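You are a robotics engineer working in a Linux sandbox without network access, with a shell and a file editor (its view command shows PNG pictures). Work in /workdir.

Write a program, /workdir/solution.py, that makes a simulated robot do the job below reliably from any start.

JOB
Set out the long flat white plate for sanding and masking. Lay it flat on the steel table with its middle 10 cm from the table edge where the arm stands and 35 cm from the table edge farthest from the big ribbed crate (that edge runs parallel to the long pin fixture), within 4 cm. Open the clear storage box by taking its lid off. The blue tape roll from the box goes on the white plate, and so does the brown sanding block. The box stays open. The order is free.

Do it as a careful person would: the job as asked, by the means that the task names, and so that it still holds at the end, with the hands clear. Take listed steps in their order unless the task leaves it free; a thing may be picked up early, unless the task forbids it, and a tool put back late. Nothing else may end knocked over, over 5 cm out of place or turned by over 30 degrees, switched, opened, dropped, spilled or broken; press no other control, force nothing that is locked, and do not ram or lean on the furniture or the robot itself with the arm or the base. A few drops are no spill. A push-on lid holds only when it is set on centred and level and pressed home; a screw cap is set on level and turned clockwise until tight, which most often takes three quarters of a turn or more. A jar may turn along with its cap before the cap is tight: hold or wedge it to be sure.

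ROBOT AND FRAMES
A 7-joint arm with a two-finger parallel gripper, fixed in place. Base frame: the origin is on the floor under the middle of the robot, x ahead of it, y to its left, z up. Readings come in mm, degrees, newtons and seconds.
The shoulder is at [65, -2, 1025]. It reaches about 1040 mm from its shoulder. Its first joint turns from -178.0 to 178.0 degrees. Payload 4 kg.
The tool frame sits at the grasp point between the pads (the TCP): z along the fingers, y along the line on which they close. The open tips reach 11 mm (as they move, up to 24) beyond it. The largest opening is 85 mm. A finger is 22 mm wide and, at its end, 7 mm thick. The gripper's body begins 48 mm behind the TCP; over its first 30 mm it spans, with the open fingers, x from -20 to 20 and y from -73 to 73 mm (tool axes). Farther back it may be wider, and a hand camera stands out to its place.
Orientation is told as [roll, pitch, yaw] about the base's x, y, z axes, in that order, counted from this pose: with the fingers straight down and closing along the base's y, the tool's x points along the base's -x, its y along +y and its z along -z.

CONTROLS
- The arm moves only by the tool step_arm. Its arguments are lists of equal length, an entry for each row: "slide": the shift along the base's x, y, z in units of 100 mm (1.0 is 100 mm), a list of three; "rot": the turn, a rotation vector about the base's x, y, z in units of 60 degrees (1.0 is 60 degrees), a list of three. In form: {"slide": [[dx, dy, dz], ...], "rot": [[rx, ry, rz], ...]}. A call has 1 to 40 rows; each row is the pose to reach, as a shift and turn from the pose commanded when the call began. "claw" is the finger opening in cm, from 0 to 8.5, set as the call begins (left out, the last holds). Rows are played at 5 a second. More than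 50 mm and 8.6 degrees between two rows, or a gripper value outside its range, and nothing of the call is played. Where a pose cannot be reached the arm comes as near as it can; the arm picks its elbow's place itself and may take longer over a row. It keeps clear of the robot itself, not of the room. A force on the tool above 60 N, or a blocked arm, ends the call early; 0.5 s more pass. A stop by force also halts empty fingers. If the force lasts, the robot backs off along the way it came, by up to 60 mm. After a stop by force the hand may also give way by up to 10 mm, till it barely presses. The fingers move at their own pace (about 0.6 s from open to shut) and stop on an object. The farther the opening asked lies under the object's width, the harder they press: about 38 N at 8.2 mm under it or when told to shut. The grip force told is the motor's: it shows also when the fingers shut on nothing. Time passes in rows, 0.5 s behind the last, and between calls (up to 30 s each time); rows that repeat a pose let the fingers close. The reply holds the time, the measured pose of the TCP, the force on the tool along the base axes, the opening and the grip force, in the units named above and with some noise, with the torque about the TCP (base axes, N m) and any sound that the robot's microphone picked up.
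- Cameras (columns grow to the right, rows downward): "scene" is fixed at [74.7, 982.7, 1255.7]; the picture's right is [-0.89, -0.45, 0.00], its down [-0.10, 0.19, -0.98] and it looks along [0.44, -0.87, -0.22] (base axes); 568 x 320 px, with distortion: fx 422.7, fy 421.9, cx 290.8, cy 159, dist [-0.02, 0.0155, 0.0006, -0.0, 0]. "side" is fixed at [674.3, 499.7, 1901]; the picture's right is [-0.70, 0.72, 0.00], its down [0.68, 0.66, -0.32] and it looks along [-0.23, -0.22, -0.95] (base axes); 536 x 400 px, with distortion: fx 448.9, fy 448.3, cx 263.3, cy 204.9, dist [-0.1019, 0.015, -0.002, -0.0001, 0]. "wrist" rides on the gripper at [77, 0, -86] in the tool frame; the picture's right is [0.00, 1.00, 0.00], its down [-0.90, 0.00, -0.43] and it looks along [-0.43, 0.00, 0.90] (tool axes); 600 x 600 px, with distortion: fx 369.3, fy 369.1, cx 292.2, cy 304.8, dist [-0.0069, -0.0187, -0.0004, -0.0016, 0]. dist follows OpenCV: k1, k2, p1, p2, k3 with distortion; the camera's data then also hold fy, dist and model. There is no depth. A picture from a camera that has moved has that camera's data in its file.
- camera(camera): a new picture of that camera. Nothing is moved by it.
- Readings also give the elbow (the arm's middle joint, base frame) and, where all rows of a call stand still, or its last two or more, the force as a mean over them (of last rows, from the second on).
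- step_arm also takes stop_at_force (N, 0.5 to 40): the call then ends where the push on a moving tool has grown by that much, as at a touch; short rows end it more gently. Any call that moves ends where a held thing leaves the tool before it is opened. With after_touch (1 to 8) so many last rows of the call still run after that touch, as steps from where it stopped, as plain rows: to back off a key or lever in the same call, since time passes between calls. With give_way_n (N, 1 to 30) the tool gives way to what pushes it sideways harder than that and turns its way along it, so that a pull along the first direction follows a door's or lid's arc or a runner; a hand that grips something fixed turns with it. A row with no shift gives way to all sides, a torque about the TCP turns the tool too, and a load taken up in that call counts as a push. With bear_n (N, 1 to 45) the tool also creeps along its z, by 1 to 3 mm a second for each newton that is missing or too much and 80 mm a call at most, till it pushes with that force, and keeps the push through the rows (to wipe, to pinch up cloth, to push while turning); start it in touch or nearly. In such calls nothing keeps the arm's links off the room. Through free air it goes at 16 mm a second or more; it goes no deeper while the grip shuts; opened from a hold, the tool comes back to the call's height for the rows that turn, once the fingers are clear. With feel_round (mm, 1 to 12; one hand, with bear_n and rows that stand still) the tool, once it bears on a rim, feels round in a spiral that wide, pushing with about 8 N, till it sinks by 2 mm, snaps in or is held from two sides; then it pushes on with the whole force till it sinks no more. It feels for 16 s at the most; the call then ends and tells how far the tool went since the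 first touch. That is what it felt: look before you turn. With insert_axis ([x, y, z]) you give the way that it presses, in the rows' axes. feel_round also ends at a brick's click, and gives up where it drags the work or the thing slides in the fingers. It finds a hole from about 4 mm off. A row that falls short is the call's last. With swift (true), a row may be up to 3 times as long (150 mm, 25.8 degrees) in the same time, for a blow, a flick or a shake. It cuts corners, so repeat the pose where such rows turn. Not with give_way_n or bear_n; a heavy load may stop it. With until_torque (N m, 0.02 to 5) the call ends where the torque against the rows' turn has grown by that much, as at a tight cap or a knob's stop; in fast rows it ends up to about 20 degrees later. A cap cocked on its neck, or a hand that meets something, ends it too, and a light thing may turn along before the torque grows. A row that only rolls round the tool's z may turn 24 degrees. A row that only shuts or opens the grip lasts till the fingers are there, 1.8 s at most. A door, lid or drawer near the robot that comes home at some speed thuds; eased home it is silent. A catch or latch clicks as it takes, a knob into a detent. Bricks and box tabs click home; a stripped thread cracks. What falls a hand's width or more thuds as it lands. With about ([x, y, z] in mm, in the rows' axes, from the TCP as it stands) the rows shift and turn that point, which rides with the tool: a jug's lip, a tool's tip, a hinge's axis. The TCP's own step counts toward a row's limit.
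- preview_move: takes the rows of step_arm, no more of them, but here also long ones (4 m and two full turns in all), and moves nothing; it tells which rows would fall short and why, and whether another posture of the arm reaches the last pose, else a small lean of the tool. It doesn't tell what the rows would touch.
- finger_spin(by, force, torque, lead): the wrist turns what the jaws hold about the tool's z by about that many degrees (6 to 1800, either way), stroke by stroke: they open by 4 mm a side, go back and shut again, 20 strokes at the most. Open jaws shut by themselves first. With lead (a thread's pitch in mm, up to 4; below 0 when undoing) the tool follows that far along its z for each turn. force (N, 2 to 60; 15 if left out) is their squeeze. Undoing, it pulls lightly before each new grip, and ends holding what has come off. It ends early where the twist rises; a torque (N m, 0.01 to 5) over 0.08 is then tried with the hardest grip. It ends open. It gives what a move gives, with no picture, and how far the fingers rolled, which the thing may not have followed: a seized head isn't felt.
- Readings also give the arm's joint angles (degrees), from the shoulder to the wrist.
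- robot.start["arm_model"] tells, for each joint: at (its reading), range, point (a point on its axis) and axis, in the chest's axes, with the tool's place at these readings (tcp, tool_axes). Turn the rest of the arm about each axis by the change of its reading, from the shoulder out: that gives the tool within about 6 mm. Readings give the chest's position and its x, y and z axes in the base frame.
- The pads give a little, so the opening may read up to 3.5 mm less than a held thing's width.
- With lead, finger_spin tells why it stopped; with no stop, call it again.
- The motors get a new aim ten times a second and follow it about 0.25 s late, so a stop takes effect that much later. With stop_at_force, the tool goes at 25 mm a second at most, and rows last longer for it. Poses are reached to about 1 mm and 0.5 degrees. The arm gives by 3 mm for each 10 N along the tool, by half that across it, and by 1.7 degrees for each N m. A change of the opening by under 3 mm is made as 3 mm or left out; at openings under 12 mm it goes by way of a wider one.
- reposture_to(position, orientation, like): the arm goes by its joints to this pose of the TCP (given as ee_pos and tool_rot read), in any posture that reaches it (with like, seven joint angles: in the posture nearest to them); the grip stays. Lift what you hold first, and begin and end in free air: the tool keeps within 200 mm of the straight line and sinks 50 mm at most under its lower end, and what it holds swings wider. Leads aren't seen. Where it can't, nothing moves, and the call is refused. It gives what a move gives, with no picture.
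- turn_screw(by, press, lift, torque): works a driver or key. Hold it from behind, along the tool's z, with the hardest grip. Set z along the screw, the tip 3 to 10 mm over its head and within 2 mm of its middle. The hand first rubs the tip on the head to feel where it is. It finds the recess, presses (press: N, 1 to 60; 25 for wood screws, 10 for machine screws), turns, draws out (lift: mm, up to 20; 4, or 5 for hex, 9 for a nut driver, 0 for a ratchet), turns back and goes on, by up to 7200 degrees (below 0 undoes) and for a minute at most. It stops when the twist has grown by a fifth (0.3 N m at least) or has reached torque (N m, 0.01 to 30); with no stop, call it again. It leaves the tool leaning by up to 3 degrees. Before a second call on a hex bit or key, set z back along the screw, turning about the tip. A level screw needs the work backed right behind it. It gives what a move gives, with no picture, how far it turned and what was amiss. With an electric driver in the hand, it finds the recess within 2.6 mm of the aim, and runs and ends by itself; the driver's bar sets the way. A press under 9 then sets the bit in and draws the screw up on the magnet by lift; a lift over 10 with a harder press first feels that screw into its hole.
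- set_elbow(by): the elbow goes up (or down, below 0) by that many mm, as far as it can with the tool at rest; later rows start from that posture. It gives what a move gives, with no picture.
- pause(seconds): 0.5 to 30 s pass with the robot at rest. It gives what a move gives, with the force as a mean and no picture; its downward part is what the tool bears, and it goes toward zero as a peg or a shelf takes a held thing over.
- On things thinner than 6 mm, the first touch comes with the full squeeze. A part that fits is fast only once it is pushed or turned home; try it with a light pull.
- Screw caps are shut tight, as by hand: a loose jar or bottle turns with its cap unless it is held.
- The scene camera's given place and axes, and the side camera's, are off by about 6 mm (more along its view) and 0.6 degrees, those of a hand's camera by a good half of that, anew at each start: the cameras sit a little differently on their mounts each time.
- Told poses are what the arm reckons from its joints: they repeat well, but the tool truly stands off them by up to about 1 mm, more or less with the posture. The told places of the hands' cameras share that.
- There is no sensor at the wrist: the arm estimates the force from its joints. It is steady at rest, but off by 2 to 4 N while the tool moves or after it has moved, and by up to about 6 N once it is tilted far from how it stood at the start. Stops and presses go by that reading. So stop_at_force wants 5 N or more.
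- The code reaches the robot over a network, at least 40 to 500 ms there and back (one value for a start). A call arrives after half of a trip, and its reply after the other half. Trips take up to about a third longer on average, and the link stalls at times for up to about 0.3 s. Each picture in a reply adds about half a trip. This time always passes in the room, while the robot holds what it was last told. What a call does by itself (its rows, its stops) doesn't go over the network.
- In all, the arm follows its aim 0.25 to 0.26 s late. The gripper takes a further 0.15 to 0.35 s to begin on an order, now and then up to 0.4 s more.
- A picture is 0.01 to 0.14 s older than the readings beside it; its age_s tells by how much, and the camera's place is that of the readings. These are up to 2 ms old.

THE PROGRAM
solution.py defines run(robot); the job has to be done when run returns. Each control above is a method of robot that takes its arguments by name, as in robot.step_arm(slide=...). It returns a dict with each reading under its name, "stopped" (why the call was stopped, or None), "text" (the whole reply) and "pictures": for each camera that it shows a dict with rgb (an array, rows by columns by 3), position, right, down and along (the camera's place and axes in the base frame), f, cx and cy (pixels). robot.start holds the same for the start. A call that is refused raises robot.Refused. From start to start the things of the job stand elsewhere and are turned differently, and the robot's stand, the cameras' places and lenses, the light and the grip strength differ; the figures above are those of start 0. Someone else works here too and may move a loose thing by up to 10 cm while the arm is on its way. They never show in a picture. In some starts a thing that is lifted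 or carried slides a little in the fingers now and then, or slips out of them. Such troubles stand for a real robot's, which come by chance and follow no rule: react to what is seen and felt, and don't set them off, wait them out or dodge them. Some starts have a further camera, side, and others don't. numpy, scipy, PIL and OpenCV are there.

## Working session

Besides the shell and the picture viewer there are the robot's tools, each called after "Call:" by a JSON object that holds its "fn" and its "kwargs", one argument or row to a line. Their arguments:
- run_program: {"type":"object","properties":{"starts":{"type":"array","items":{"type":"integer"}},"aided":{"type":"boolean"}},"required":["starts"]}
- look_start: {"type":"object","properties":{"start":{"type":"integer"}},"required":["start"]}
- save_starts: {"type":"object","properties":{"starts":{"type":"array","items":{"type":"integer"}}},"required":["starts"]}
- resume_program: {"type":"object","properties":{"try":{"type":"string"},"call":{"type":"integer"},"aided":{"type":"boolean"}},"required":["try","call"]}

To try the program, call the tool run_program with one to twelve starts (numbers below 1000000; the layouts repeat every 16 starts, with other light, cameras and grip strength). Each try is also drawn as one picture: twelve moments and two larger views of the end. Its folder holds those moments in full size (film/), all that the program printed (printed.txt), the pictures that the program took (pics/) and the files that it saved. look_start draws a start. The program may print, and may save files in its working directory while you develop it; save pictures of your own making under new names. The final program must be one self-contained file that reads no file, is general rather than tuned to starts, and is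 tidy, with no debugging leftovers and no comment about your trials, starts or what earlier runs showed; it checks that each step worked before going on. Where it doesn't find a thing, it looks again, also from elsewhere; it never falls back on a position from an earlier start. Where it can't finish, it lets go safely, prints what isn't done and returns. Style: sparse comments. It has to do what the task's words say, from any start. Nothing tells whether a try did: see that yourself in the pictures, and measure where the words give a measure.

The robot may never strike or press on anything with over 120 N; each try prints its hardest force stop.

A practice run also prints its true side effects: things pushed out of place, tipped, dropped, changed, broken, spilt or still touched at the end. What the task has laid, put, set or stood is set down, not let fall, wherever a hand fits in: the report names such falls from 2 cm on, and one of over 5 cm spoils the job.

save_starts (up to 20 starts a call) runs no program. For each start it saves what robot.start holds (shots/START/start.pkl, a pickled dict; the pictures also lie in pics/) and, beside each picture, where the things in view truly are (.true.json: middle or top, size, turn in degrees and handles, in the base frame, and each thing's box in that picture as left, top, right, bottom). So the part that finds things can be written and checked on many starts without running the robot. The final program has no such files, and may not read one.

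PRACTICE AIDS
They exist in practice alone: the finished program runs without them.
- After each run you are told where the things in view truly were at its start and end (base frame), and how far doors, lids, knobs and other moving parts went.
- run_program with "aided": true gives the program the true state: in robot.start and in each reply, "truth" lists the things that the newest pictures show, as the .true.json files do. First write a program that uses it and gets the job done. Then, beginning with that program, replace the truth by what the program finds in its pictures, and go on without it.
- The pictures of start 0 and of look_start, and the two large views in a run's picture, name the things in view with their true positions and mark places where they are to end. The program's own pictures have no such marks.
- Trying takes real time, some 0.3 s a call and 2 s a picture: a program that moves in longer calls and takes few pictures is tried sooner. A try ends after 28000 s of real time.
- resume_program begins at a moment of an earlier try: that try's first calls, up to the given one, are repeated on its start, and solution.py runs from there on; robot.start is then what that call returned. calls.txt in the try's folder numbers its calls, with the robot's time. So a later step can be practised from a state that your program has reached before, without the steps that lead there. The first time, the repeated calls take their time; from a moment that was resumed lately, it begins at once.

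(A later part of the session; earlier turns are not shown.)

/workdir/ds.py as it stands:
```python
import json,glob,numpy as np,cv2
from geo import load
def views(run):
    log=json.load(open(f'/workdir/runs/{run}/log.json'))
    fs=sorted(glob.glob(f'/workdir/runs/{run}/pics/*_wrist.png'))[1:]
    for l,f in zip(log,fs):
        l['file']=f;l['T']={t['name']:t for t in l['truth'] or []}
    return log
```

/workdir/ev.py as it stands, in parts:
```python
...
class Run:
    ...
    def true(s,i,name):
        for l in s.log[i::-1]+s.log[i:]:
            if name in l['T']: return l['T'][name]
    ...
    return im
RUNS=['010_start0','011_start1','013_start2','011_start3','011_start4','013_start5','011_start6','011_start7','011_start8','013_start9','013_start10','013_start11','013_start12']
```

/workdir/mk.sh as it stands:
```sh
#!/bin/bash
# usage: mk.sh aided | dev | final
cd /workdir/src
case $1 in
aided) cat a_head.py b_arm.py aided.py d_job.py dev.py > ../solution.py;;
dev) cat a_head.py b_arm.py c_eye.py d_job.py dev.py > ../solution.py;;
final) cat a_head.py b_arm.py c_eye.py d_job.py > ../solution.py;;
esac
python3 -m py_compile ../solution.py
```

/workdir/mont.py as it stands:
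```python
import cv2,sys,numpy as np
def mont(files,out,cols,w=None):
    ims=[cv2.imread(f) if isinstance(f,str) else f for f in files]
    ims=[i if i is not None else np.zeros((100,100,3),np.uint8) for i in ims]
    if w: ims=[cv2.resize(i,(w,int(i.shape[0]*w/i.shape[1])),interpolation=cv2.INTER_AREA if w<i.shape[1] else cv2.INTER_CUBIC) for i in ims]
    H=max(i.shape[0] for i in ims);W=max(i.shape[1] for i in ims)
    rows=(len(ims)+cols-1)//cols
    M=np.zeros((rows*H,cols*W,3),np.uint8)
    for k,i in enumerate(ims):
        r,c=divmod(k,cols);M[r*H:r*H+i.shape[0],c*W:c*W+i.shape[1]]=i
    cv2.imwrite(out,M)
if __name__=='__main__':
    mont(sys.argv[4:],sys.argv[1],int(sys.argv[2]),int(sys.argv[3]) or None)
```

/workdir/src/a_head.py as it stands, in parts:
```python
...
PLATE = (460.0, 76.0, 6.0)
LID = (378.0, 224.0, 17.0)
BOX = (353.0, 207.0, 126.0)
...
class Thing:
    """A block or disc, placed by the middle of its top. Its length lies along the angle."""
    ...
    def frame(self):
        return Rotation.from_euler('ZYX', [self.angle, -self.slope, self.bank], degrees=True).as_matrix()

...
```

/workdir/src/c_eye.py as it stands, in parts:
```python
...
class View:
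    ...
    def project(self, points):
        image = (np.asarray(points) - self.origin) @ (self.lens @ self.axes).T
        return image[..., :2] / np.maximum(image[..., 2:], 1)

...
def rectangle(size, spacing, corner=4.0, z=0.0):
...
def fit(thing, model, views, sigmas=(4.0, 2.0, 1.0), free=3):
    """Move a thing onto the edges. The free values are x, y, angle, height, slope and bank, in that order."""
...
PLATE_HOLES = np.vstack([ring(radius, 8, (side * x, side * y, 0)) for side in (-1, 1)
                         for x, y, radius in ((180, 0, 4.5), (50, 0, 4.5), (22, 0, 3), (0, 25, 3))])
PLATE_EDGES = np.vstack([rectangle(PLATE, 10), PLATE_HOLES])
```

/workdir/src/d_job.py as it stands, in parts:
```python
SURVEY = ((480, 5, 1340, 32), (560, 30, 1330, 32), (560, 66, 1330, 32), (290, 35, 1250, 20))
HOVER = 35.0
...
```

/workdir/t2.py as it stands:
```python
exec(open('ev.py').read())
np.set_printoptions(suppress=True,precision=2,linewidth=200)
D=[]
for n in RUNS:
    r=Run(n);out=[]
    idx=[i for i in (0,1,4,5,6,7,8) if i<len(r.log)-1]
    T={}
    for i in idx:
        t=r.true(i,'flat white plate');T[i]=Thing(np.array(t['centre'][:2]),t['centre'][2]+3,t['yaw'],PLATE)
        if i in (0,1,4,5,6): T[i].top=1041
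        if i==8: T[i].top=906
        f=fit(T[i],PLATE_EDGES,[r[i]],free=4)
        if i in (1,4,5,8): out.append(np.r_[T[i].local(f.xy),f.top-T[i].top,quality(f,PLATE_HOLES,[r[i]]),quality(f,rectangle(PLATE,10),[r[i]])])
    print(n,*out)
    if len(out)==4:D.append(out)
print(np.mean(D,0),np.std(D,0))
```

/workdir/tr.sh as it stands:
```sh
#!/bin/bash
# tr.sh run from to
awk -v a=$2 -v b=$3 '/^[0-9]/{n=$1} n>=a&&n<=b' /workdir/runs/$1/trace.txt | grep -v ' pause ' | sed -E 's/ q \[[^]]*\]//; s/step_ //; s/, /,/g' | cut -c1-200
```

View /workdir/v/a.png

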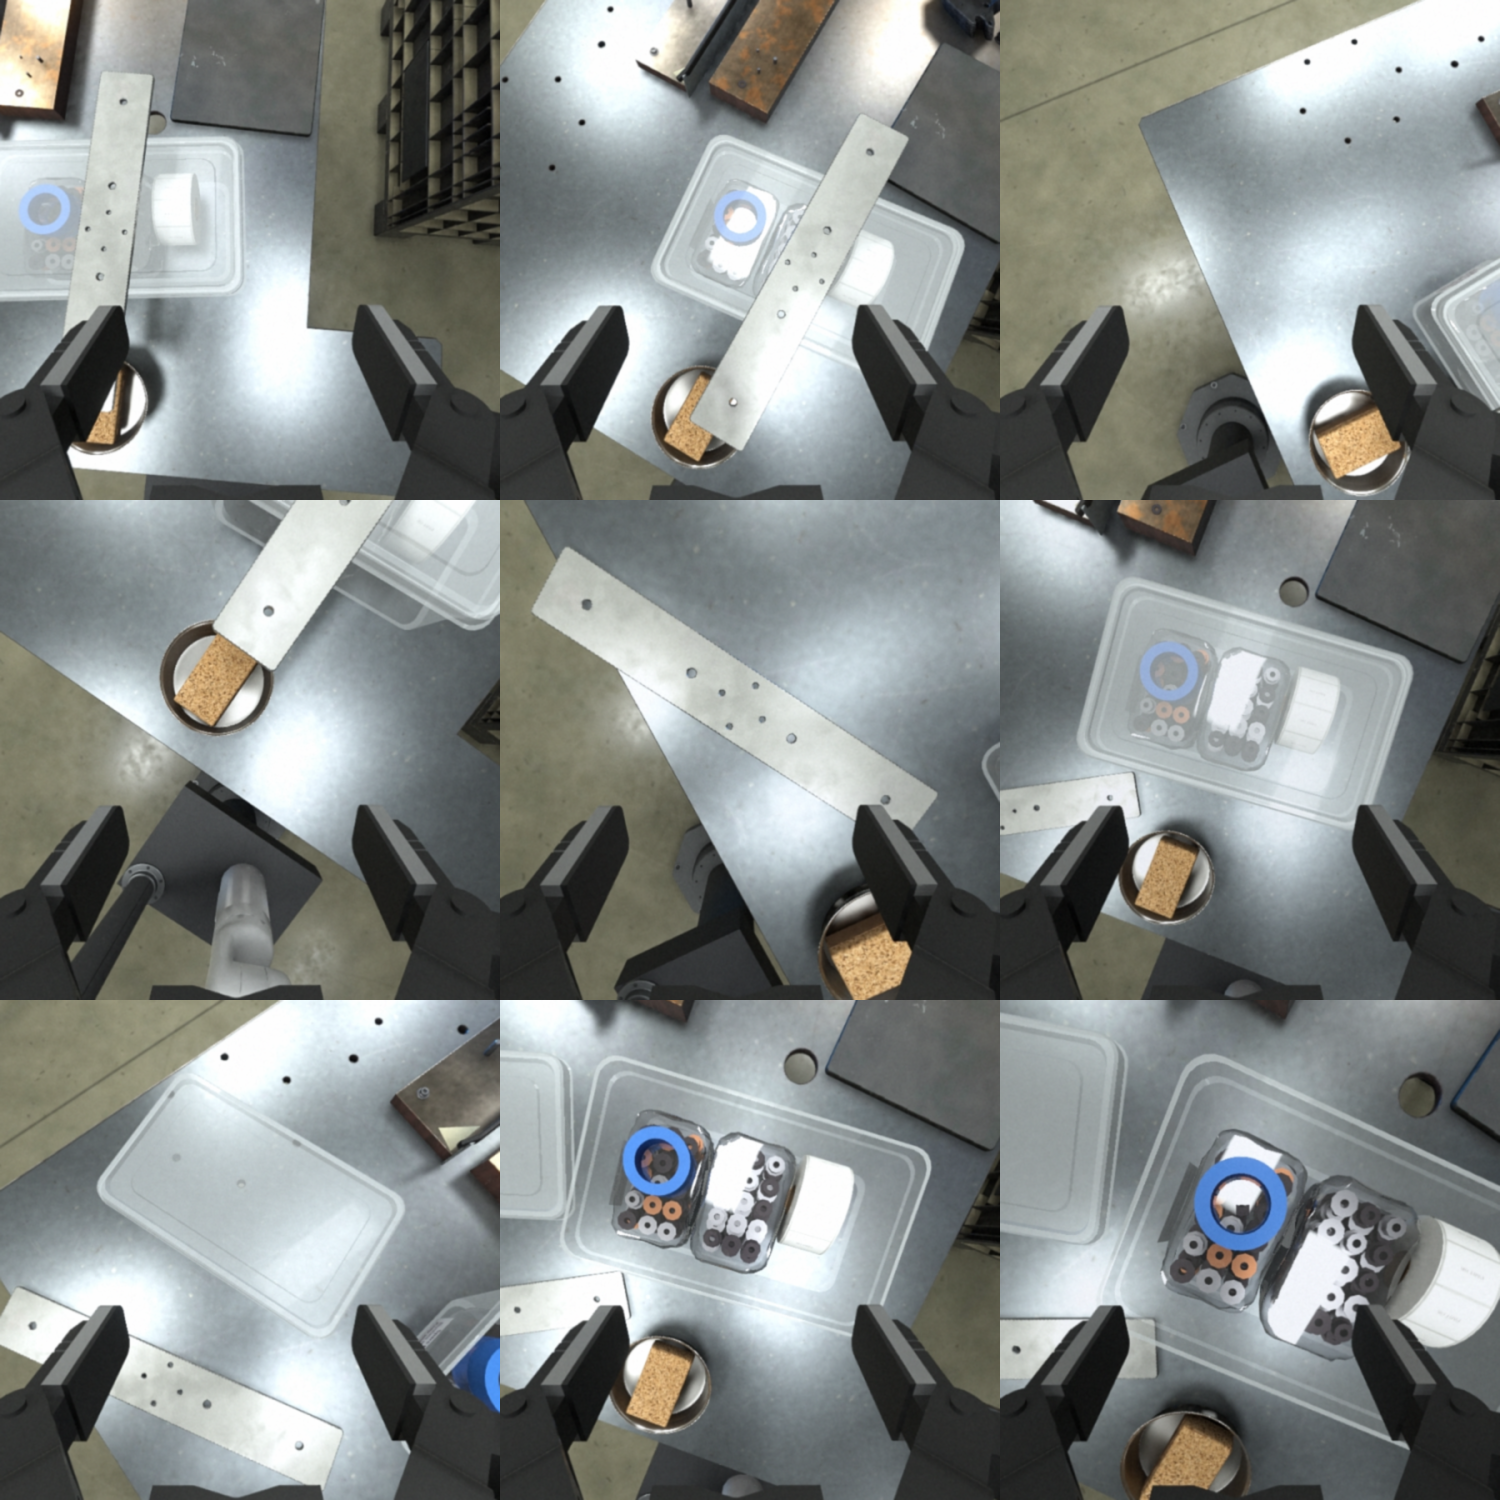

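```bash
cd /workdir && sed -i 's/(290, 35, 1250, 20))/(380, 35, 1270, 20))/' src/d_job.py && ./mk.sh aided
```

```text
(no output)
```

Call:
{"fn": "run_program", "kwargs": {
  "starts": [13,14,15,20,23,25,27,28],
  "aided": true
}}

```text
start 13: the program ran to its end; ended at 234 s after 116 calls; force stops 0; side effects: none; picture: runs/014_start13/film.png
truly, at the start (base frame, mm): flat white plate middle [620.0, 189.0, 1038.0], turned 180.0 degrees; bare table strip top [370.0, 295.0, 900.0], turned 180.0 degrees; clear storage box middle [642.0, 194.0, 963.0], turned -174.0 degrees; tape roll middle [651.0, 302.0, 990.0], turned 180.0 degrees; sanding block middle [360.0, 209.0, 933.0], turned 180.0 degrees; steel parts dish middle [360.0, 209.0, 921.0], turned 180.0 degrees
truly, at the end (base frame, mm): flat white plate middle [340.0, 551.0, 903.0], turned -90.0 degrees; bare table strip top [370.0, 295.0, 900.0], turned 180.0 degrees; clear storage box middle [644.0, 194.0, 963.0], turned -174.0 degrees; tape roll middle [340.0, 621.0, 918.0], turned 173.0 degrees; sanding block middle [341.0, 492.0, 921.0], turned -90.0 degrees; steel parts dish middle [360.0, 209.0, 921.0], turned 180.0 degrees; storage box lid middle [609.0, 634.0, 908.0], turned -169.0 degrees; sealed pack of bushes middle [632.0, 301.0, 941.0], turned -174.0 degrees

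start 14: the program ran to its end; ended at 212 s after 117 calls; force stops 0; side effects: none; picture: runs/014_start14/film.png
truly, at the start (base frame, mm): flat white plate middle [620.0, 47.0, 1038.0], turned 180.0 degrees; bare table strip top [370.0, 245.0, 900.0], turned 180.0 degrees; clear storage box middle [642.0, 52.0, 963.0], turned -174.0 degrees; tape roll middle [651.0, 160.0, 990.0], turned 180.0 degrees; sanding block middle [360.0, 67.0, 933.0], turned 180.0 degrees; steel parts dish middle [360.0, 67.0, 921.0], turned 180.0 degrees; storage box lid middle [642.0, 52.0, 1026.0], turned -174.0 degrees; sealed pack of bushes middle [642.0, 52.0, 947.0], turned -174.0 degrees; label roll middle [676.0, -29.0, 960.0], turned -174.0 degrees; sealed pack of bushes middle [631.0, 159.0, 941.0], turned -174.0 degrees
truly, at the end (base frame, mm): flat white plate middle [340.0, 500.0, 903.0], turned -90.0 degrees; bare table strip top [370.0, 245.0, 900.0], turned 180.0 degrees; clear storage box middle [642.0, 52.0, 963.0], turned -174.0 degrees; tape roll middle [341.0, 571.0, 918.0], turned 148.0 degrees; sanding block middle [341.0, 440.0, 921.0], turned -90.0 degrees; storage box lid middle [672.0, 501.0, 908.0], turned 180.0 degrees; steel parts dish middle [360.0, 67.0, 921.0], turned 180.0 degrees

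start 15: the program ran to its end; ended at 41 s after 29 calls; force stops 0; side effects: none; picture: runs/014_start15/film.png
truly, at the start (base frame, mm): flat white plate middle [620.0, 194.0, 1038.0], turned 180.0 degrees; bare table strip top [370.0, 245.0, 900.0], turned 180.0 degrees; clear storage box middle [642.0, 199.0, 963.0], turned -174.0 degrees; tape roll middle [651.0, 307.0, 990.0], turned 180.0 degrees; sanding block middle [360.0, 214.0, 933.0], turned 180.0 degrees; steel parts dish middle [360.0, 214.0, 921.0], turned 180.0 degrees; storage box lid middle [642.0, 199.0, 1026.0], turned -174.0 degrees; label roll middle [676.0, 118.0, 960.0], turned -174.0 degrees; sealed pack of bushes middle [642.0, 199.0, 947.0], turned -174.0 degrees
truly, at the end (base frame, mm): flat white plate middle [620.0, 194.0, 1038.0], turned 180.0 degrees; bare table strip top [370.0, 245.0, 900.0], turned 180.0 degrees; clear storage box middle [642.0, 199.0, 963.0], turned -174.0 degrees; tape roll middle [651.0, 307.0, 990.0], turned 180.0 degrees; sanding block middle [360.0, 214.0, 933.0], turned 180.0 degrees; storage box lid middle [642.0, 199.0, 1026.0], turned -174.0 degrees; sealed pack of bushes middle [642.0, 199.0, 947.0], turned -174.0 degrees; label roll middle [676.0, 118.0, 961.0], turned -174.0 degrees; sealed pack of bushes middle [631.0, 306.0, 941.0], turned -174.0 degrees; steel parts dish middle [360.0, 214.0, 921.0], turned 180.0 degrees; hard rubber pad middle [997.0, 17.0, 905.0], turned 178.0 degrees
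CRASH <run_path>.Trouble: stopped in row 6: the held thing left the tool; the commanded pose is now the measured one [('run', 548), ('lay_plate', 453), ('rise', 227), ('move', 218), ('play', 204)]

start 20: the program ran to its end; ended at 202 s after 117 calls; force stops 0; side effects: none; picture: runs/014_start20/film.png
truly, at the start (base frame, mm): flat white plate middle [620.0, 55.0, 1038.0], turned 180.0 degrees; bare table strip top [370.0, 295.0, 900.0], turned 180.0 degrees; clear storage box middle [642.0, 60.0, 963.0], turned -174.0 degrees; tape roll middle [651.0, 168.0, 990.0], turned 180.0 degrees; sanding block middle [360.0, 75.0, 933.0], turned 180.0 degrees; steel parts dish middle [360.0, 75.0, 921.0], turned 180.0 degrees; storage box lid middle [642.0, 60.0, 1026.0], turned -174.0 degrees; sealed pack of bushes middle [631.0, 167.0, 941.0], turned -174.0 degrees; sealed pack of bushes middle [642.0, 60.0, 947.0], turned -174.0 degrees
truly, at the end (base frame, mm): flat white plate middle [339.0, 550.0, 903.0], turned -90.0 degrees; bare table strip top [370.0, 295.0, 900.0], turned 180.0 degrees; clear storage box middle [643.0, 60.0, 963.0], turned -174.0 degrees; tape roll middle [337.0, 619.0, 918.0], turned 165.0 degrees; sanding block middle [339.0, 491.0, 921.0], turned -90.0 degrees; storage box lid middle [668.0, 508.0, 908.0], turned 180.0 degrees

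start 23: the program ran to its end; ended at 194 s after 116 calls; force stops 0; side effects: none; picture: runs/014_start23/film.png
truly, at the start (base frame, mm): flat white plate middle [567.0, 180.0, 1038.0], turned 180.0 degrees; bare table strip top [370.0, 345.0, 900.0], turned 180.0 degrees; clear storage box middle [589.0, 185.0, 963.0], turned -174.0 degrees; tape roll middle [598.0, 293.0, 990.0], turned 180.0 degrees; sanding block middle [307.0, 200.0, 933.0], turned 180.0 degrees; steel parts dish middle [307.0, 200.0, 921.0], turned 180.0 degrees; storage box lid middle [589.0, 185.0, 1026.0], turned -174.0 degrees; sealed pack of bushes middle [578.0, 292.0, 941.0], turned -174.0 degrees; sealed pack of bushes middle [589.0, 185.0, 947.0], turned -174.0 degrees
truly, at the end (base frame, mm): flat white plate middle [340.0, 600.0, 903.0], turned -90.0 degrees; bare table strip top [370.0, 345.0, 900.0], turned 180.0 degrees; clear storage box middle [590.0, 185.0, 963.0], turned -174.0 degrees; tape roll middle [341.0, 671.0, 918.0], turned -179.0 degrees; sanding block middle [340.0, 540.0, 921.0], turned -90.0 degrees; storage box lid middle [627.0, 633.0, 908.0], turned -170.0 degrees; steel parts dish middle [307.0, 200.0, 921.0], turned 180.0 degrees; sealed pack of bushes middle [579.0, 292.0, 941.0], turned -174.0 degrees

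start 25: the program ran to its end; ended at 52 s after 30 calls; force stops 0; side effects: none; picture: runs/014_start25/film.png
truly, at the start (base frame, mm): flat white plate middle [620.0, 255.0, 1038.0], turned 180.0 degrees; bare table strip top [370.0, 345.0, 900.0], turned 180.0 degrees; clear storage box middle [642.0, 260.0, 963.0], turned -174.0 degrees; tape roll middle [651.0, 368.0, 990.0], turned 180.0 degrees; sanding block middle [360.0, 275.0, 933.0], turned 180.0 degrees; steel parts dish middle [360.0, 275.0, 921.0], turned 180.0 degrees; storage box lid middle [642.0, 260.0, 1026.0], turned -174.0 degrees; label roll middle [676.0, 179.0, 960.0], turned -174.0 degrees; sealed pack of bushes middle [642.0, 260.0, 947.0], turned -174.0 degrees
truly, at the end (base frame, mm): flat white plate middle [544.0, 351.0, 1038.0], turned -155.0 degrees; bare table strip top [370.0, 345.0, 900.0], turned 180.0 degrees; clear storage box middle [642.0, 260.0, 963.0], turned -174.0 degrees; tape roll middle [651.0, 368.0, 990.0], turned 180.0 degrees; sanding block middle [360.0, 275.0, 933.0], turned 180.0 degrees; storage box lid middle [642.0, 260.0, 1026.0], turned -174.0 degrees; sealed pack of bushes middle [631.0, 367.0, 941.0], turned -174.0 degrees; sealed pack of bushes middle [642.0, 260.0, 947.0], turned -174.0 degrees; steel parts dish middle [360.0, 275.0, 921.0], turned 180.0 degrees; label roll middle [676.0, 179.0, 961.0], turned -174.0 degrees
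CRASH <run_path>.Trouble: stopped in row 8: the held thing left the tool; the commanded pose is now the measured one [('run', 548), ('lay_plate', 454), ('move', 218), ('play', 204)]

start 27: the program ran to its end; ended at 108 s after 58 calls; force stops 0; side effects: clear box/cap is still touched; picture: runs/014_start27/film.png
truly, at the start (base frame, mm): flat white plate middle [671.0, 80.0, 1038.0], turned 180.0 degrees; bare table strip top [370.0, 245.0, 900.0], turned 180.0 degrees; clear storage box middle [693.0, 85.0, 963.0], turned -174.0 degrees; tape roll middle [702.0, 193.0, 990.0], turned 180.0 degrees; sanding block middle [411.0, 100.0, 933.0], turned 180.0 degrees; steel parts dish middle [411.0, 100.0, 921.0], turned 180.0 degrees
truly, at the end (base frame, mm): flat white plate middle [340.0, 499.0, 903.0], turned -90.0 degrees; bare table strip top [370.0, 245.0, 900.0], turned 180.0 degrees; clear storage box middle [694.0, 85.0, 963.0], turned -174.0 degrees; tape roll middle [702.0, 193.0, 990.0], turned -180.0 degrees; sanding block middle [411.0, 100.0, 933.0], turned 180.0 degrees; storage box lid middle [700.0, 319.0, 1126.0], turned -177.0 degrees; sealed pack of bushes middle [682.0, 191.0, 941.0], turned -174.0 degrees; sealed pack of bushes middle [694.0, 85.0, 947.0], turned -174.0 degrees; steel parts dish middle [411.0, 100.0, 921.0], turned 180.0 degrees; label roll middle [728.0, 4.0, 961.0], turned -174.0 degrees
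CRASH <run_path>.Trouble: the arm fell short of a pose [('run', 549), ('open_box', 488), ('move', 218), ('play', 206)]

start 28: the program ran to its end; ended at 190 s after 116 calls; force stops 0; side effects: none; picture: runs/014_start28/film.png
truly, at the start (base frame, mm): flat white plate middle [620.0, 215.0, 1038.0], turned -180.0 degrees; bare table strip top [370.0, 345.0, 900.0], turned 180.0 degrees; clear storage box middle [642.0, 220.0, 963.0], turned -174.0 degrees; tape roll middle [651.0, 329.0, 990.0], turned -180.0 degrees; sanding block middle [360.0, 235.0, 933.0], turned -180.0 degrees; steel parts dish middle [360.0, 235.0, 921.0], turned -180.0 degrees; storage box lid middle [642.0, 220.0, 1026.0], turned -174.0 degrees; label roll middle [676.0, 139.0, 960.0], turned -174.0 degrees; sealed pack of bushes middle [642.0, 220.0, 947.0], turned -174.0 degrees
truly, at the end (base frame, mm): flat white plate middle [341.0, 599.0, 903.0], turned -90.0 degrees; bare table strip top [370.0, 345.0, 900.0], turned 180.0 degrees; clear storage box middle [648.0, 220.0, 963.0], turned -173.0 degrees; tape roll middle [341.0, 669.0, 918.0], turned -178.0 degrees; sanding block middle [341.0, 539.0, 921.0], turned -90.0 degrees; storage box lid middle [607.0, 675.0, 908.0], turned -160.0 degrees; steel parts dish middle [360.0, 235.0, 921.0], turned 180.0 degrees; sealed pack of bushes middle [634.0, 327.0, 941.0], turned -173.0 degrees
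```

```bash
cd /workdir && ./tr.sh 014_start27 48 60; tail -5 runs/014_start27/trace.txt | cut -c1-250; echo; ./tr.sh 014_start28 42 56; for s in 13 14 20 23 28; do grep TRUE runs/014_start$s/trace.txt | awk '{print $2,$3,$4}' | sort | uniq -c | tr '\n' ';'; echo; done; ./tr.sh 014_start25 24 32
```

```text
      overlap -16.0 gap 26.4
49 open_box:475 camera 11
50 open_box:476 14 t 89.7 [590.9,74.7,1037.4] [54,0,-84] F [-1.9,-1.8,1.1] w 50.4 TOUCH 
      overlap 16.2 gap 3.8
51 open_box:479 3 t 91.1 [583.1,74.0,1037.0] [54,0,-84] F [1.5,-0.8,0.4] w 50.4  
      overlap 10.2 gap 8.8
52 open_box:480 3 t 92.8 [581.0,73.1,1037.4] [54,0,-84] F [-5.2,-1.4,0.8] w 28.3  [('heard','pop')]
      TRUE storage box lid (693.0,85.0,1028.0) -174.0 0
      overlap 12.3 gap 0.2
53 open_box:481 30 t 99.6 [621.3,77.3,1158.8] [54,0,-84] F [0.5,-0.9,0.0] w 16.9  
      TRUE storage box lid (717.0,87.0,1087.0) -174.0 37
      overlap 16.1 gap 0.7
54 open_box:484 7 t 101.7 [636.5,79.0,1198.6] [53,0,-84] F [-0.9,-1.2,-0.5] w 16.9  
      TRUE storage box lid (730.0,89.0,1125.0) -174.0 38
      overlap 16.8 gap -0.1
      overlap 16.8 gap 0.1
56 open_box:485 camera 12
57 open_box:488 25 t 107.2 [605.7,314.3,1198.6] [54,0,-87] F [0.0,-0.9,-1.8] w 16.9  [('out of reach,approached as far as the arm can','row 14 (row 14: joint 1 at its end (1 is at the shoulder); short
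      TRUE storage box lid (701.0,319.0,1126.0) -177.0 38
      overlap 16.4 gap 1.4
58 run:612 camera 13
56 open_box:485 camera 12
57 open_box:488 step_ 25 t 107.2 [605.7, 314.3, 1198.6] [54, 0, -87] F [0.0, -0.9, -1.8] w 16.9 q [175, -36, 94, 85, 89, 80, 9]  [('out of reach, approached as far as the arm can', 'row 14 (row 14: joint 1 at its end (1 is at the shoulder); short by 
      TRUE storage box lid (701.0, 319.0, 1126.0) -177.0 38
      overlap 16.4 gap 1.4
58 run:612 camera 13

42 open_box:465 camera 9
43 open_box:473 30 t 69.3 [486.4,203.4,1099.1] [54,0,-84] F [0.6,1.3,-1.0] w 85.2  
      overlap -72.8 gap 3.0
      overlap -72.9 gap 2.4
45 open_box:473 camera 10
46 open_box:474 3 t 71.6 [501.3,205.1,1038.4] [54,0,-84] F [-1.2,1.3,-0.6] w 50.4  
      overlap -15.8 gap 25.8
      overlap -16.2 gap 25.6
48 open_box:475 camera 11
49 open_box:476 14 t 75.8 [541.3,208.9,1037.1] [54,0,-84] F [-2.3,0.5,-0.8] w 50.4 TOUCH 
      overlap 17.5 gap 3.3
50 open_box:479 3 t 77.0 [533.1,209.1,1036.8] [54,0,-84] F [0.8,2.0,0.5] w 50.4  
      overlap 11.1 gap 8.3
51 open_box:480 3 t 78.8 [532.2,209.0,1037.0] [54,0,-84] F [-4.4,0.4,0.0] w 29.2  
      overlap 13.1 gap -2.0
52 open_box:481 30 t 85.3 [571.4,212.9,1158.3] [54,0,-83] F [1.5,2.2,-2.1] w 16.8  [('heard','pop')]
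      TRUE clear storage box (648.0,220.0,963.0) -173.0 0
      TRUE tape roll (654.0,329.0,990.0) -179.0 0
      TRUE storage box lid (667.0,224.0,1087.0) -173.0 36
      TRUE label roll (685.0,140.0,961.0) -173.0 90
      overlap 16.3 gap -1.0
53 open_box:484 7 t 87.3 [585.8,213.8,1198.9] [53,0,-84] F [-0.2,0.1,-2.2] w 16.8  
      TRUE storage box lid (678.0,224.0,1124.0) -173.0 38
      overlap 17.1 gap -1.9
      overlap 17.7 gap -1.2
55 open_box:485 camera 12
56 open_box:488 24 t 93.8 [520.7,644.8,1198.5] [54,0,-70] F [-1.6,1.6,-1.5] w 16.8  
      TRUE storage box lid (610.0,677.0,1125.0) -160.0 38
      overlap 16.3 gap 0.4
      2 clear storage box;      5 flat white plate;      1 hard rubber pad;      1 label roll (676.0,;      1 sanding block (340.0,;      2 sanding block (341.0,;      2 sanding block (360.0,;      1 steel parts dish;     10 storage box lid;      3 tape roll (340.0,;      1 tape roll (651.0,;      1 tape roll (653.0,;
      1 clear storage box;      5 flat white plate;      1 hard rubber pad;      1 label roll (676.0,;      1 sanding block (340.0,;      2 sanding block (341.0,;      2 sanding block (360.0,;      1 steel parts dish;     10 storage box lid;      1 tape roll (340.0,;      2 tape roll (341.0,;      1 tape roll (651.0,;      1 tape roll (652.0,;
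      1 clear storage box;      6 flat white plate;      1 hard rubber pad;      1 label roll (676.0,;      2 sanding block (338.0,;      1 sanding block (339.0,;      2 sanding block (360.0,;      1 steel parts dish;     10 storage box lid;      2 tape roll (337.0,;      1 tape roll (338.0,;      1 tape roll (650.0,;      1 tape roll (651.0,;
      1 clear storage box;      5 flat white plate;      1 hard rubber pad;      1 label roll (623.0,;      1 sanding block (307.0,;      1 sanding block (308.0,;      1 sanding block (339.0,;      1 sanding block (340.0,;      1 sanding block (341.0,;      1 steel parts dish;     10 storage box lid;      1 tape roll (339.0,;      2 tape roll (341.0,;      2 tape roll (598.0,;
      2 clear storage box;      6 flat white plate;      1 hard rubber pad;      1 label roll (676.0,;      1 label roll (685.0,;      2 sanding block (341.0,;      1 sanding block (342.0,;      2 sanding block (360.0,;      1 steel parts dish;     10 storage box lid;      3 tape roll (342.0,;      1 tape roll (651.0,;      2 tape roll (654.0,;
24 lay_plate:448 1 t 42.8 [618.1,254.7,1048.1] [0,8,180] F [0.4,1.4,-0.8] w 85.3  
25 lay_plate:449 3 t 44.7 [618.4,253.4,1049.3] [0,8,180] F [-0.8,-2.1,1.6] w 76.2  
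27 lay_plate:452 camera 6
28 lay_plate:453 6 t 48.8 [618.6,255.6,1073.1] [0,8,180] F [-0.1,1.5,-7.1] w 76.2  
      TRUE flat white plate (620.0,256.0,1062.0) 180.0 0
29 lay_plate:454 20 t 51.4 [521.4,374.3,1073.8] [0,8,-149] F [0.1,1.2,-2.0] w 4.8 stopped in row 8: the held thing left the tool; the commanded pose is now the measured one 
      TRUE flat white plate (544.0,351.0,1038.0) -155.0 0
30 run:612 camera 7
```

```bash
cd /workdir && for r in 014_start27 013_start11 014_start28 014_start14 013_start10 014_start23; do echo $r; grep -E '^[0-9]+ .* q ' runs/$r/trace.txt | grep -v pause | sed -E 's/^([0-9]+) ([a-z_:0-9]+).* q (\[[^]]*\]).*/\1 \2 \3/' | awk '$1>=34 && $1<=75' | awk 'NR%3==1' | tr '\n' ' '; echo; done; cat kin.py | head -60
```

```text
014_start27
34 lay_plate:459 [51, 43, -19, 69, 14, 70, 20] 37 lay_plate:461 [48, 16, -17, 76, 6, 71, -4] 44 open_box:473 [12, -5, 2, 126, 34, 6, 54] 51 open_box:479 [123, -26, 96, 129, 112, 34, -14] 54 open_box:484 [118, -26, 81, 100, 66, 45, 37] 
013_start11
34 lay_plate:449 [54, 43, -14, 69, 10, 69, 23] 37 lay_plate:451 [52, 16, -12, 76, 4, 71, -3] 44 open_box:463 [14, -5, 3, 126, 36, 6, 52] 51 open_box:469 [-31, 12, -47, 127, -51, -17, 142] 54 open_box:474 [41, 3, 34, 99, 0, 25, 88] 59 open_box:480 [76, 46, 26, 65, 38, 49, 9] 62 open_box:483 [79, 53, 30, 74, 41, 39, -4] 65 open_box:487 [83, 44, 28, 73, 40, 48, 0] 70 run:540 [12, 33, 19, 24, -14, 106, 4] 
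014_start28
34 lay_plate:459 [55, 51, -21, 55, 14, 69, 19] 37 lay_plate:461 [56, 30, -18, 55, 10, 78, -6] 46 open_box:474 [32, 6, -12, 129, 96, 31, -30] 51 open_box:480 [29, 9, -11, 126, 99, 28, -31] 56 open_box:488 [62, 45, -19, 36, 58, 68, 31] 59 open_box:491 [62, 47, -12, 60, 66, 51, 8] 62 open_box:495 [68, 49, -7, 76, 78, 45, -16] 65 open_box:498 [66, 39, -14, 65, 64, 57, 8] 72 put_on_plate:521 [19, 34, -26, 44, 17, 86, -8] 
014_start14
34 lay_plate:459 [51, 43, -20, 69, 14, 70, 20] 37 lay_plate:461 [48, 16, -18, 75, 6, 71, -4] 44 open_box:473 [21, -14, 14, 133, 24, 7, 68] 51 open_box:479 [4, 1, 1, 136, 10, -10, 81] 54 open_box:484 [54, -8, 44, 107, 16, 26, 77] 59 open_box:490 [74, 42, 22, 72, 45, 47, 4] 62 open_box:493 [77, 49, 26, 80, 50, 37, -11] 65 open_box:497 [81, 40, 24, 80, 48, 47, -5] 70 run:550 [12, 21, 16, 43, -8, 98, 4] 
013_start10
34 lay_plate:449 [46, 44, -18, 69, 6, 57, 30] 37 lay_plate:451 [52, 26, -11, 62, 6, 75, -3] 44 open_box:463 [24, 5, 7, 116, 56, 10, 27] 51 open_box:469 [20, 16, 5, 115, 130, 8, -47] 54 open_box:474 [63, 22, 71, 88, 138, -34, -63] 59 open_box:480 [91, 62, 81, 67, 138, -41, -114] 62 open_box:483 [93, 69, 76, 76, 133, -30, -113] 65 open_box:487 [100, 63, 82, 78, 137, -37, -114] 70 run:540 [33, 38, 79, 36, 123, -100, -162] 
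014_start23
34 lay_plate:459 [54, 51, -23, 54, 16, 70, 18] 37 lay_plate:461 [55, 30, -20, 56, 12, 78, -6] 46 open_box:474 [21, -2, -24, 138, 94, 30, -31] 51 open_box:480 [19, 2, -22, 135, 100, 28, -32] 56 open_box:488 [63, 49, -21, 29, 64, 77, 27] 59 open_box:491 [60, 50, -18, 56, 70, 62, 3] 62 open_box:495 [65, 52, -13, 70, 77, 56, -17] 65 open_box:498 [65, 43, -17, 58, 66, 68, 4] 72 put_on_plate:521 [10, 24, -32, 62, 16, 79, -10] 
import numpy as np,pickle
from scipy.spatial.transform import Rotation as Rot
R0=np.diag([-1.,1,-1])
def rpy2R(r): return Rot.from_euler('xyz',r,degrees=True).as_matrix()@R0
def R2rpy(R): return Rot.from_matrix(R@R0.T).as_euler('xyz',degrees=True)
def rod(a,t):
    K=np.array([[0,-a[2],a[1]],[a[2],0,-a[0]],[-a[1],a[0],0]])
    return np.eye(3)+np.sin(t)*K+(1-np.cos(t))*K@K
class Kin:
    def __init__(s,st):
        m=st['arm_model'];C=np.array(st['chest axes']).T;c=np.array(st['chest position'])
        s.q0=np.array(m['at']);s.lim=np.array(m['range'])
        s.pt=np.array(m['point'])@C.T+c;s.ax=np.array(m['axis'])@C.T;s.ax/=np.linalg.norm(s.ax,axis=1)[:,None]
        s.tcp=C@np.array(m['tcp'])+c;s.R=C@np.array(m['tool_axes']).T
    def fk(s,q):
        R=np.eye(3);t=np.zeros(3);P=[];A=[]
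        for i in range(7):
            P.append(R@s.pt[i]+t);A.append(R@s.ax[i])
            Ri=rod(s.ax[i],np.radians(q[i]-s.q0[i]));t=t+R@(s.pt[i]-Ri@s.pt[i]);R=R@Ri
        return R@s.tcp+t,R@s.R,np.array(P),np.array(A)
if __name__=='__main__':
    st=pickle.load(open('shots/0/start.pkl','rb'));k=Kin(st)
    for q in ([35.8, 31.7, -4.4, 59.1, 2.3, 89.4, 140.5],[67.8, 13.5, 5.0, 108.0, 54.0, 49.5, 83.5],[90.1, 38.6, 27.0, 80.7, 44.3, 60.7, 78.6],[0]*7,[0,30,0,60,0,90,0]):
        p,R,P,A=k.fk(q);print(p.round(1),R2rpy(R).round(1));print(P.round(1))
```

```bash
cd /workdir && python3 - <<'E'
exec(open('ev.py').read())
ims=[]
for n,i in (('011_start1',4),('011_start1',8),('011_start6',4),('013_start10',8)):
    r=Run(n);t=r.true(i,'flat white plate');T=Thing(np.array(t['centre'][:2]),t['centre'][2]+3,t['yaw'],PLATE)
    f=fit(T,rectangle(PLATE,10),[r[i]],free=4)
    gx,gy=np.meshgrid(np.arange(-240,240,1/3),np.arange(-45,45,1/3))
    P=f.centre+np.dstack([gx,gy,0*gx])@f.frame.T
    px=r[i].project(P).astype(np.float32)
    im=cv2.remap(r[i].rgb,px[...,0],px[...,1],cv2.INTER_CUBIC)[...,::-1].clip(0,255).astype(np.uint8).copy()
    for p in PLATE_HOLES: cv2.circle(im,(int((p[0]+240)*3),int((p[1]+45)*3)),1,(0,0,255),-1)
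    ims.append(im)
mont(ims,'v/a.png',1)
E
```

```text
(no output)
```

View /workdir/v/a.png

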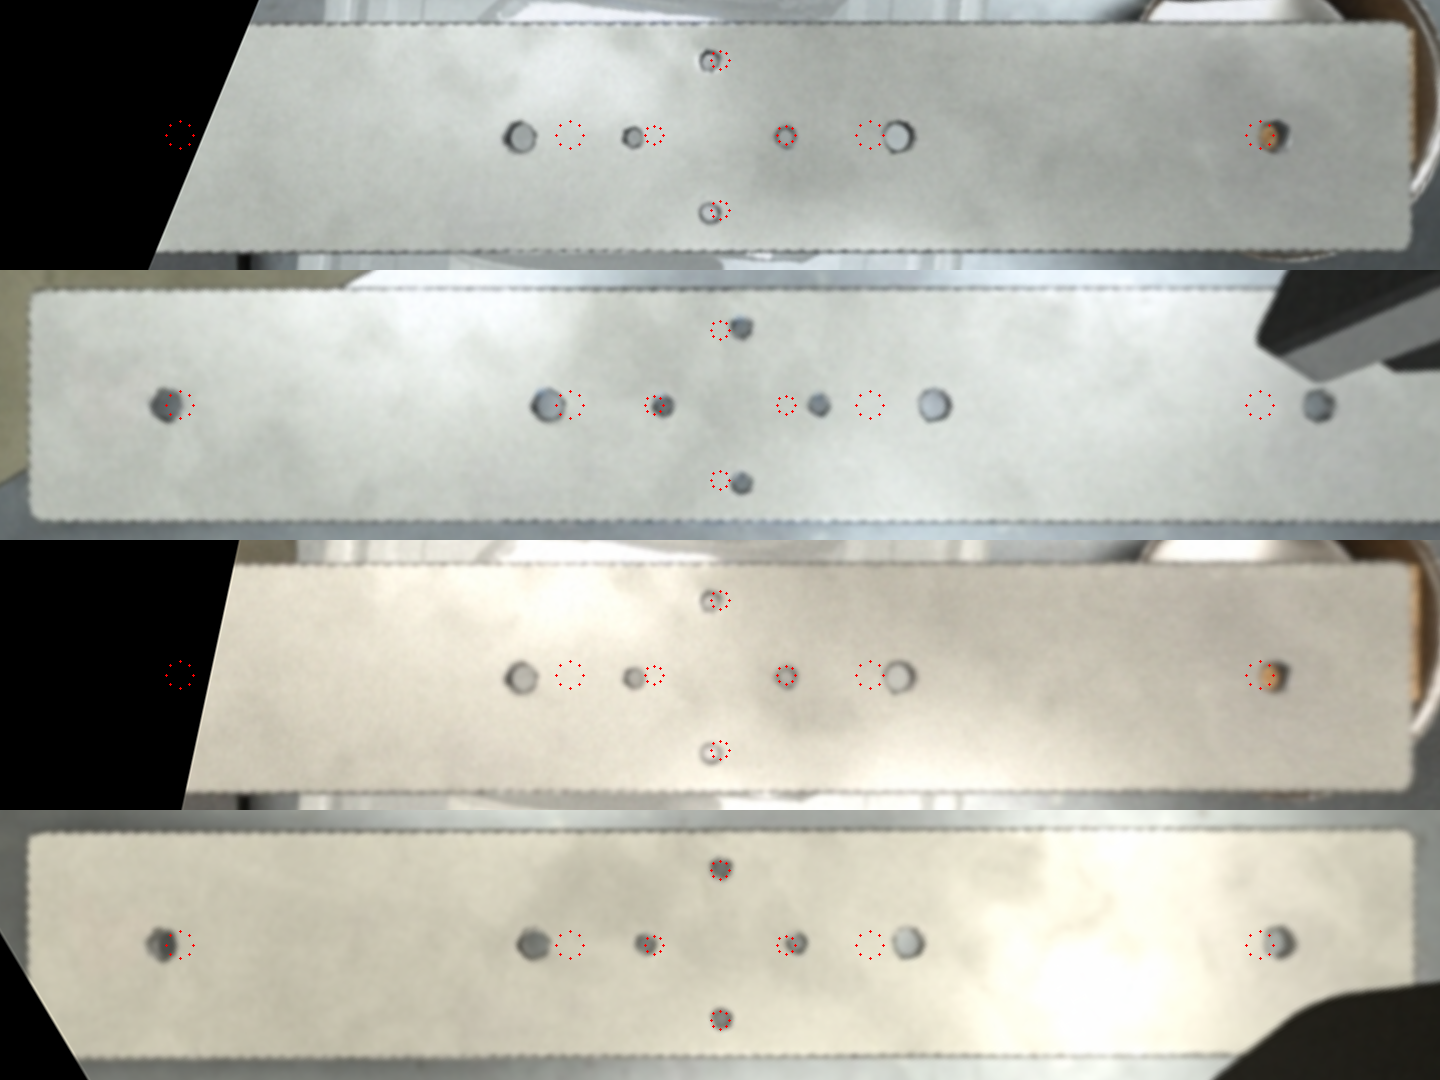

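```bash
cd /workdir && sed -i 's/((180, 0, 4.5), (50, 0, 4.5), (22, 0, 3), (0, 25, 3))/((186.3, 0, 5), (62.5, 0, 5), (25, 0, 3.4), (0, 25, 3.4))/' src/c_eye.py && python3 - <<'E'
import re
s=open('ev.py').read()
s=s.replace("'013_start12']","'013_start12','014_start13','014_start14','014_start20','014_start23','014_start28']")
s+='''
def flat(view,T,hx,hy,k=3):
    gx,gy=np.meshgrid(np.arange(-hx,hx,1/k),np.arange(-hy,hy,1/k))
    P=T.centre+np.dstack([gx,gy,0*gx])@T.frame.T
    px=view.project(P).astype(np.float32)
    return cv2.remap(view.rgb,px[...,0],px[...,1],cv2.INTER_CUBIC)[...,::-1].clip(0,255).astype(np.uint8).copy()
def truth(r,i,name,size,turn=0):
    t=r.true(i,name);return Thing(np.array(t['centre'][:2],float),t['foot_top_z'][1],t['yaw']+turn,size)
'''
open('ev.py','w').write(s)
exec(s)
ims=[]
for n,i,name in (('011_start1',9,'storage box lid'),('011_start1',13,'storage box lid'),('011_start1',14,'clear storage box'),('014_start13',9,'storage box lid'),('014_start13',13,'storage box lid'),('014_start13',14,'clear storage box')):
    r=Run(n);T=truth(r,i,name,LID if 'lid' in name else BOX,90)
    im=flat(r[i],T,210,135,2)
    for p in rectangle(T.size,20): cv2.circle(im,(int((p[0]+210)*2),int((p[1]+135)*2)),1,(0,0,255),-1)
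    ims.append(im)
mont([ims[k] for k in (0,3,1,4,2,5)],'v/a.png',2)
E
python3 t2.py | tail -8
```

```text
014_start28 [-0.83  1.49 -1.76  0.75  0.86] [ 0.21 -0.36 -2.58  0.78  0.85] [ 0.81 -0.56 -0.47  0.79  0.87] [-0.24  0.1  -2.65  0.87  0.91]
[[-1.09  1.41 -2.6   0.77  0.92]
 [ 0.27 -0.23 -2.98  0.77  0.83]
 [-0.01 -0.01 -0.92  0.75  0.91]
 [ 0.04  0.36 -2.8   0.85  0.89]] [[1.38 1.09 1.09 0.03 0.07]
 [1.11 0.68 0.57 0.02 0.02]
 [0.74 0.58 0.52 0.03 0.02]
 [1.14 0.98 0.54 0.03 0.02]]
```

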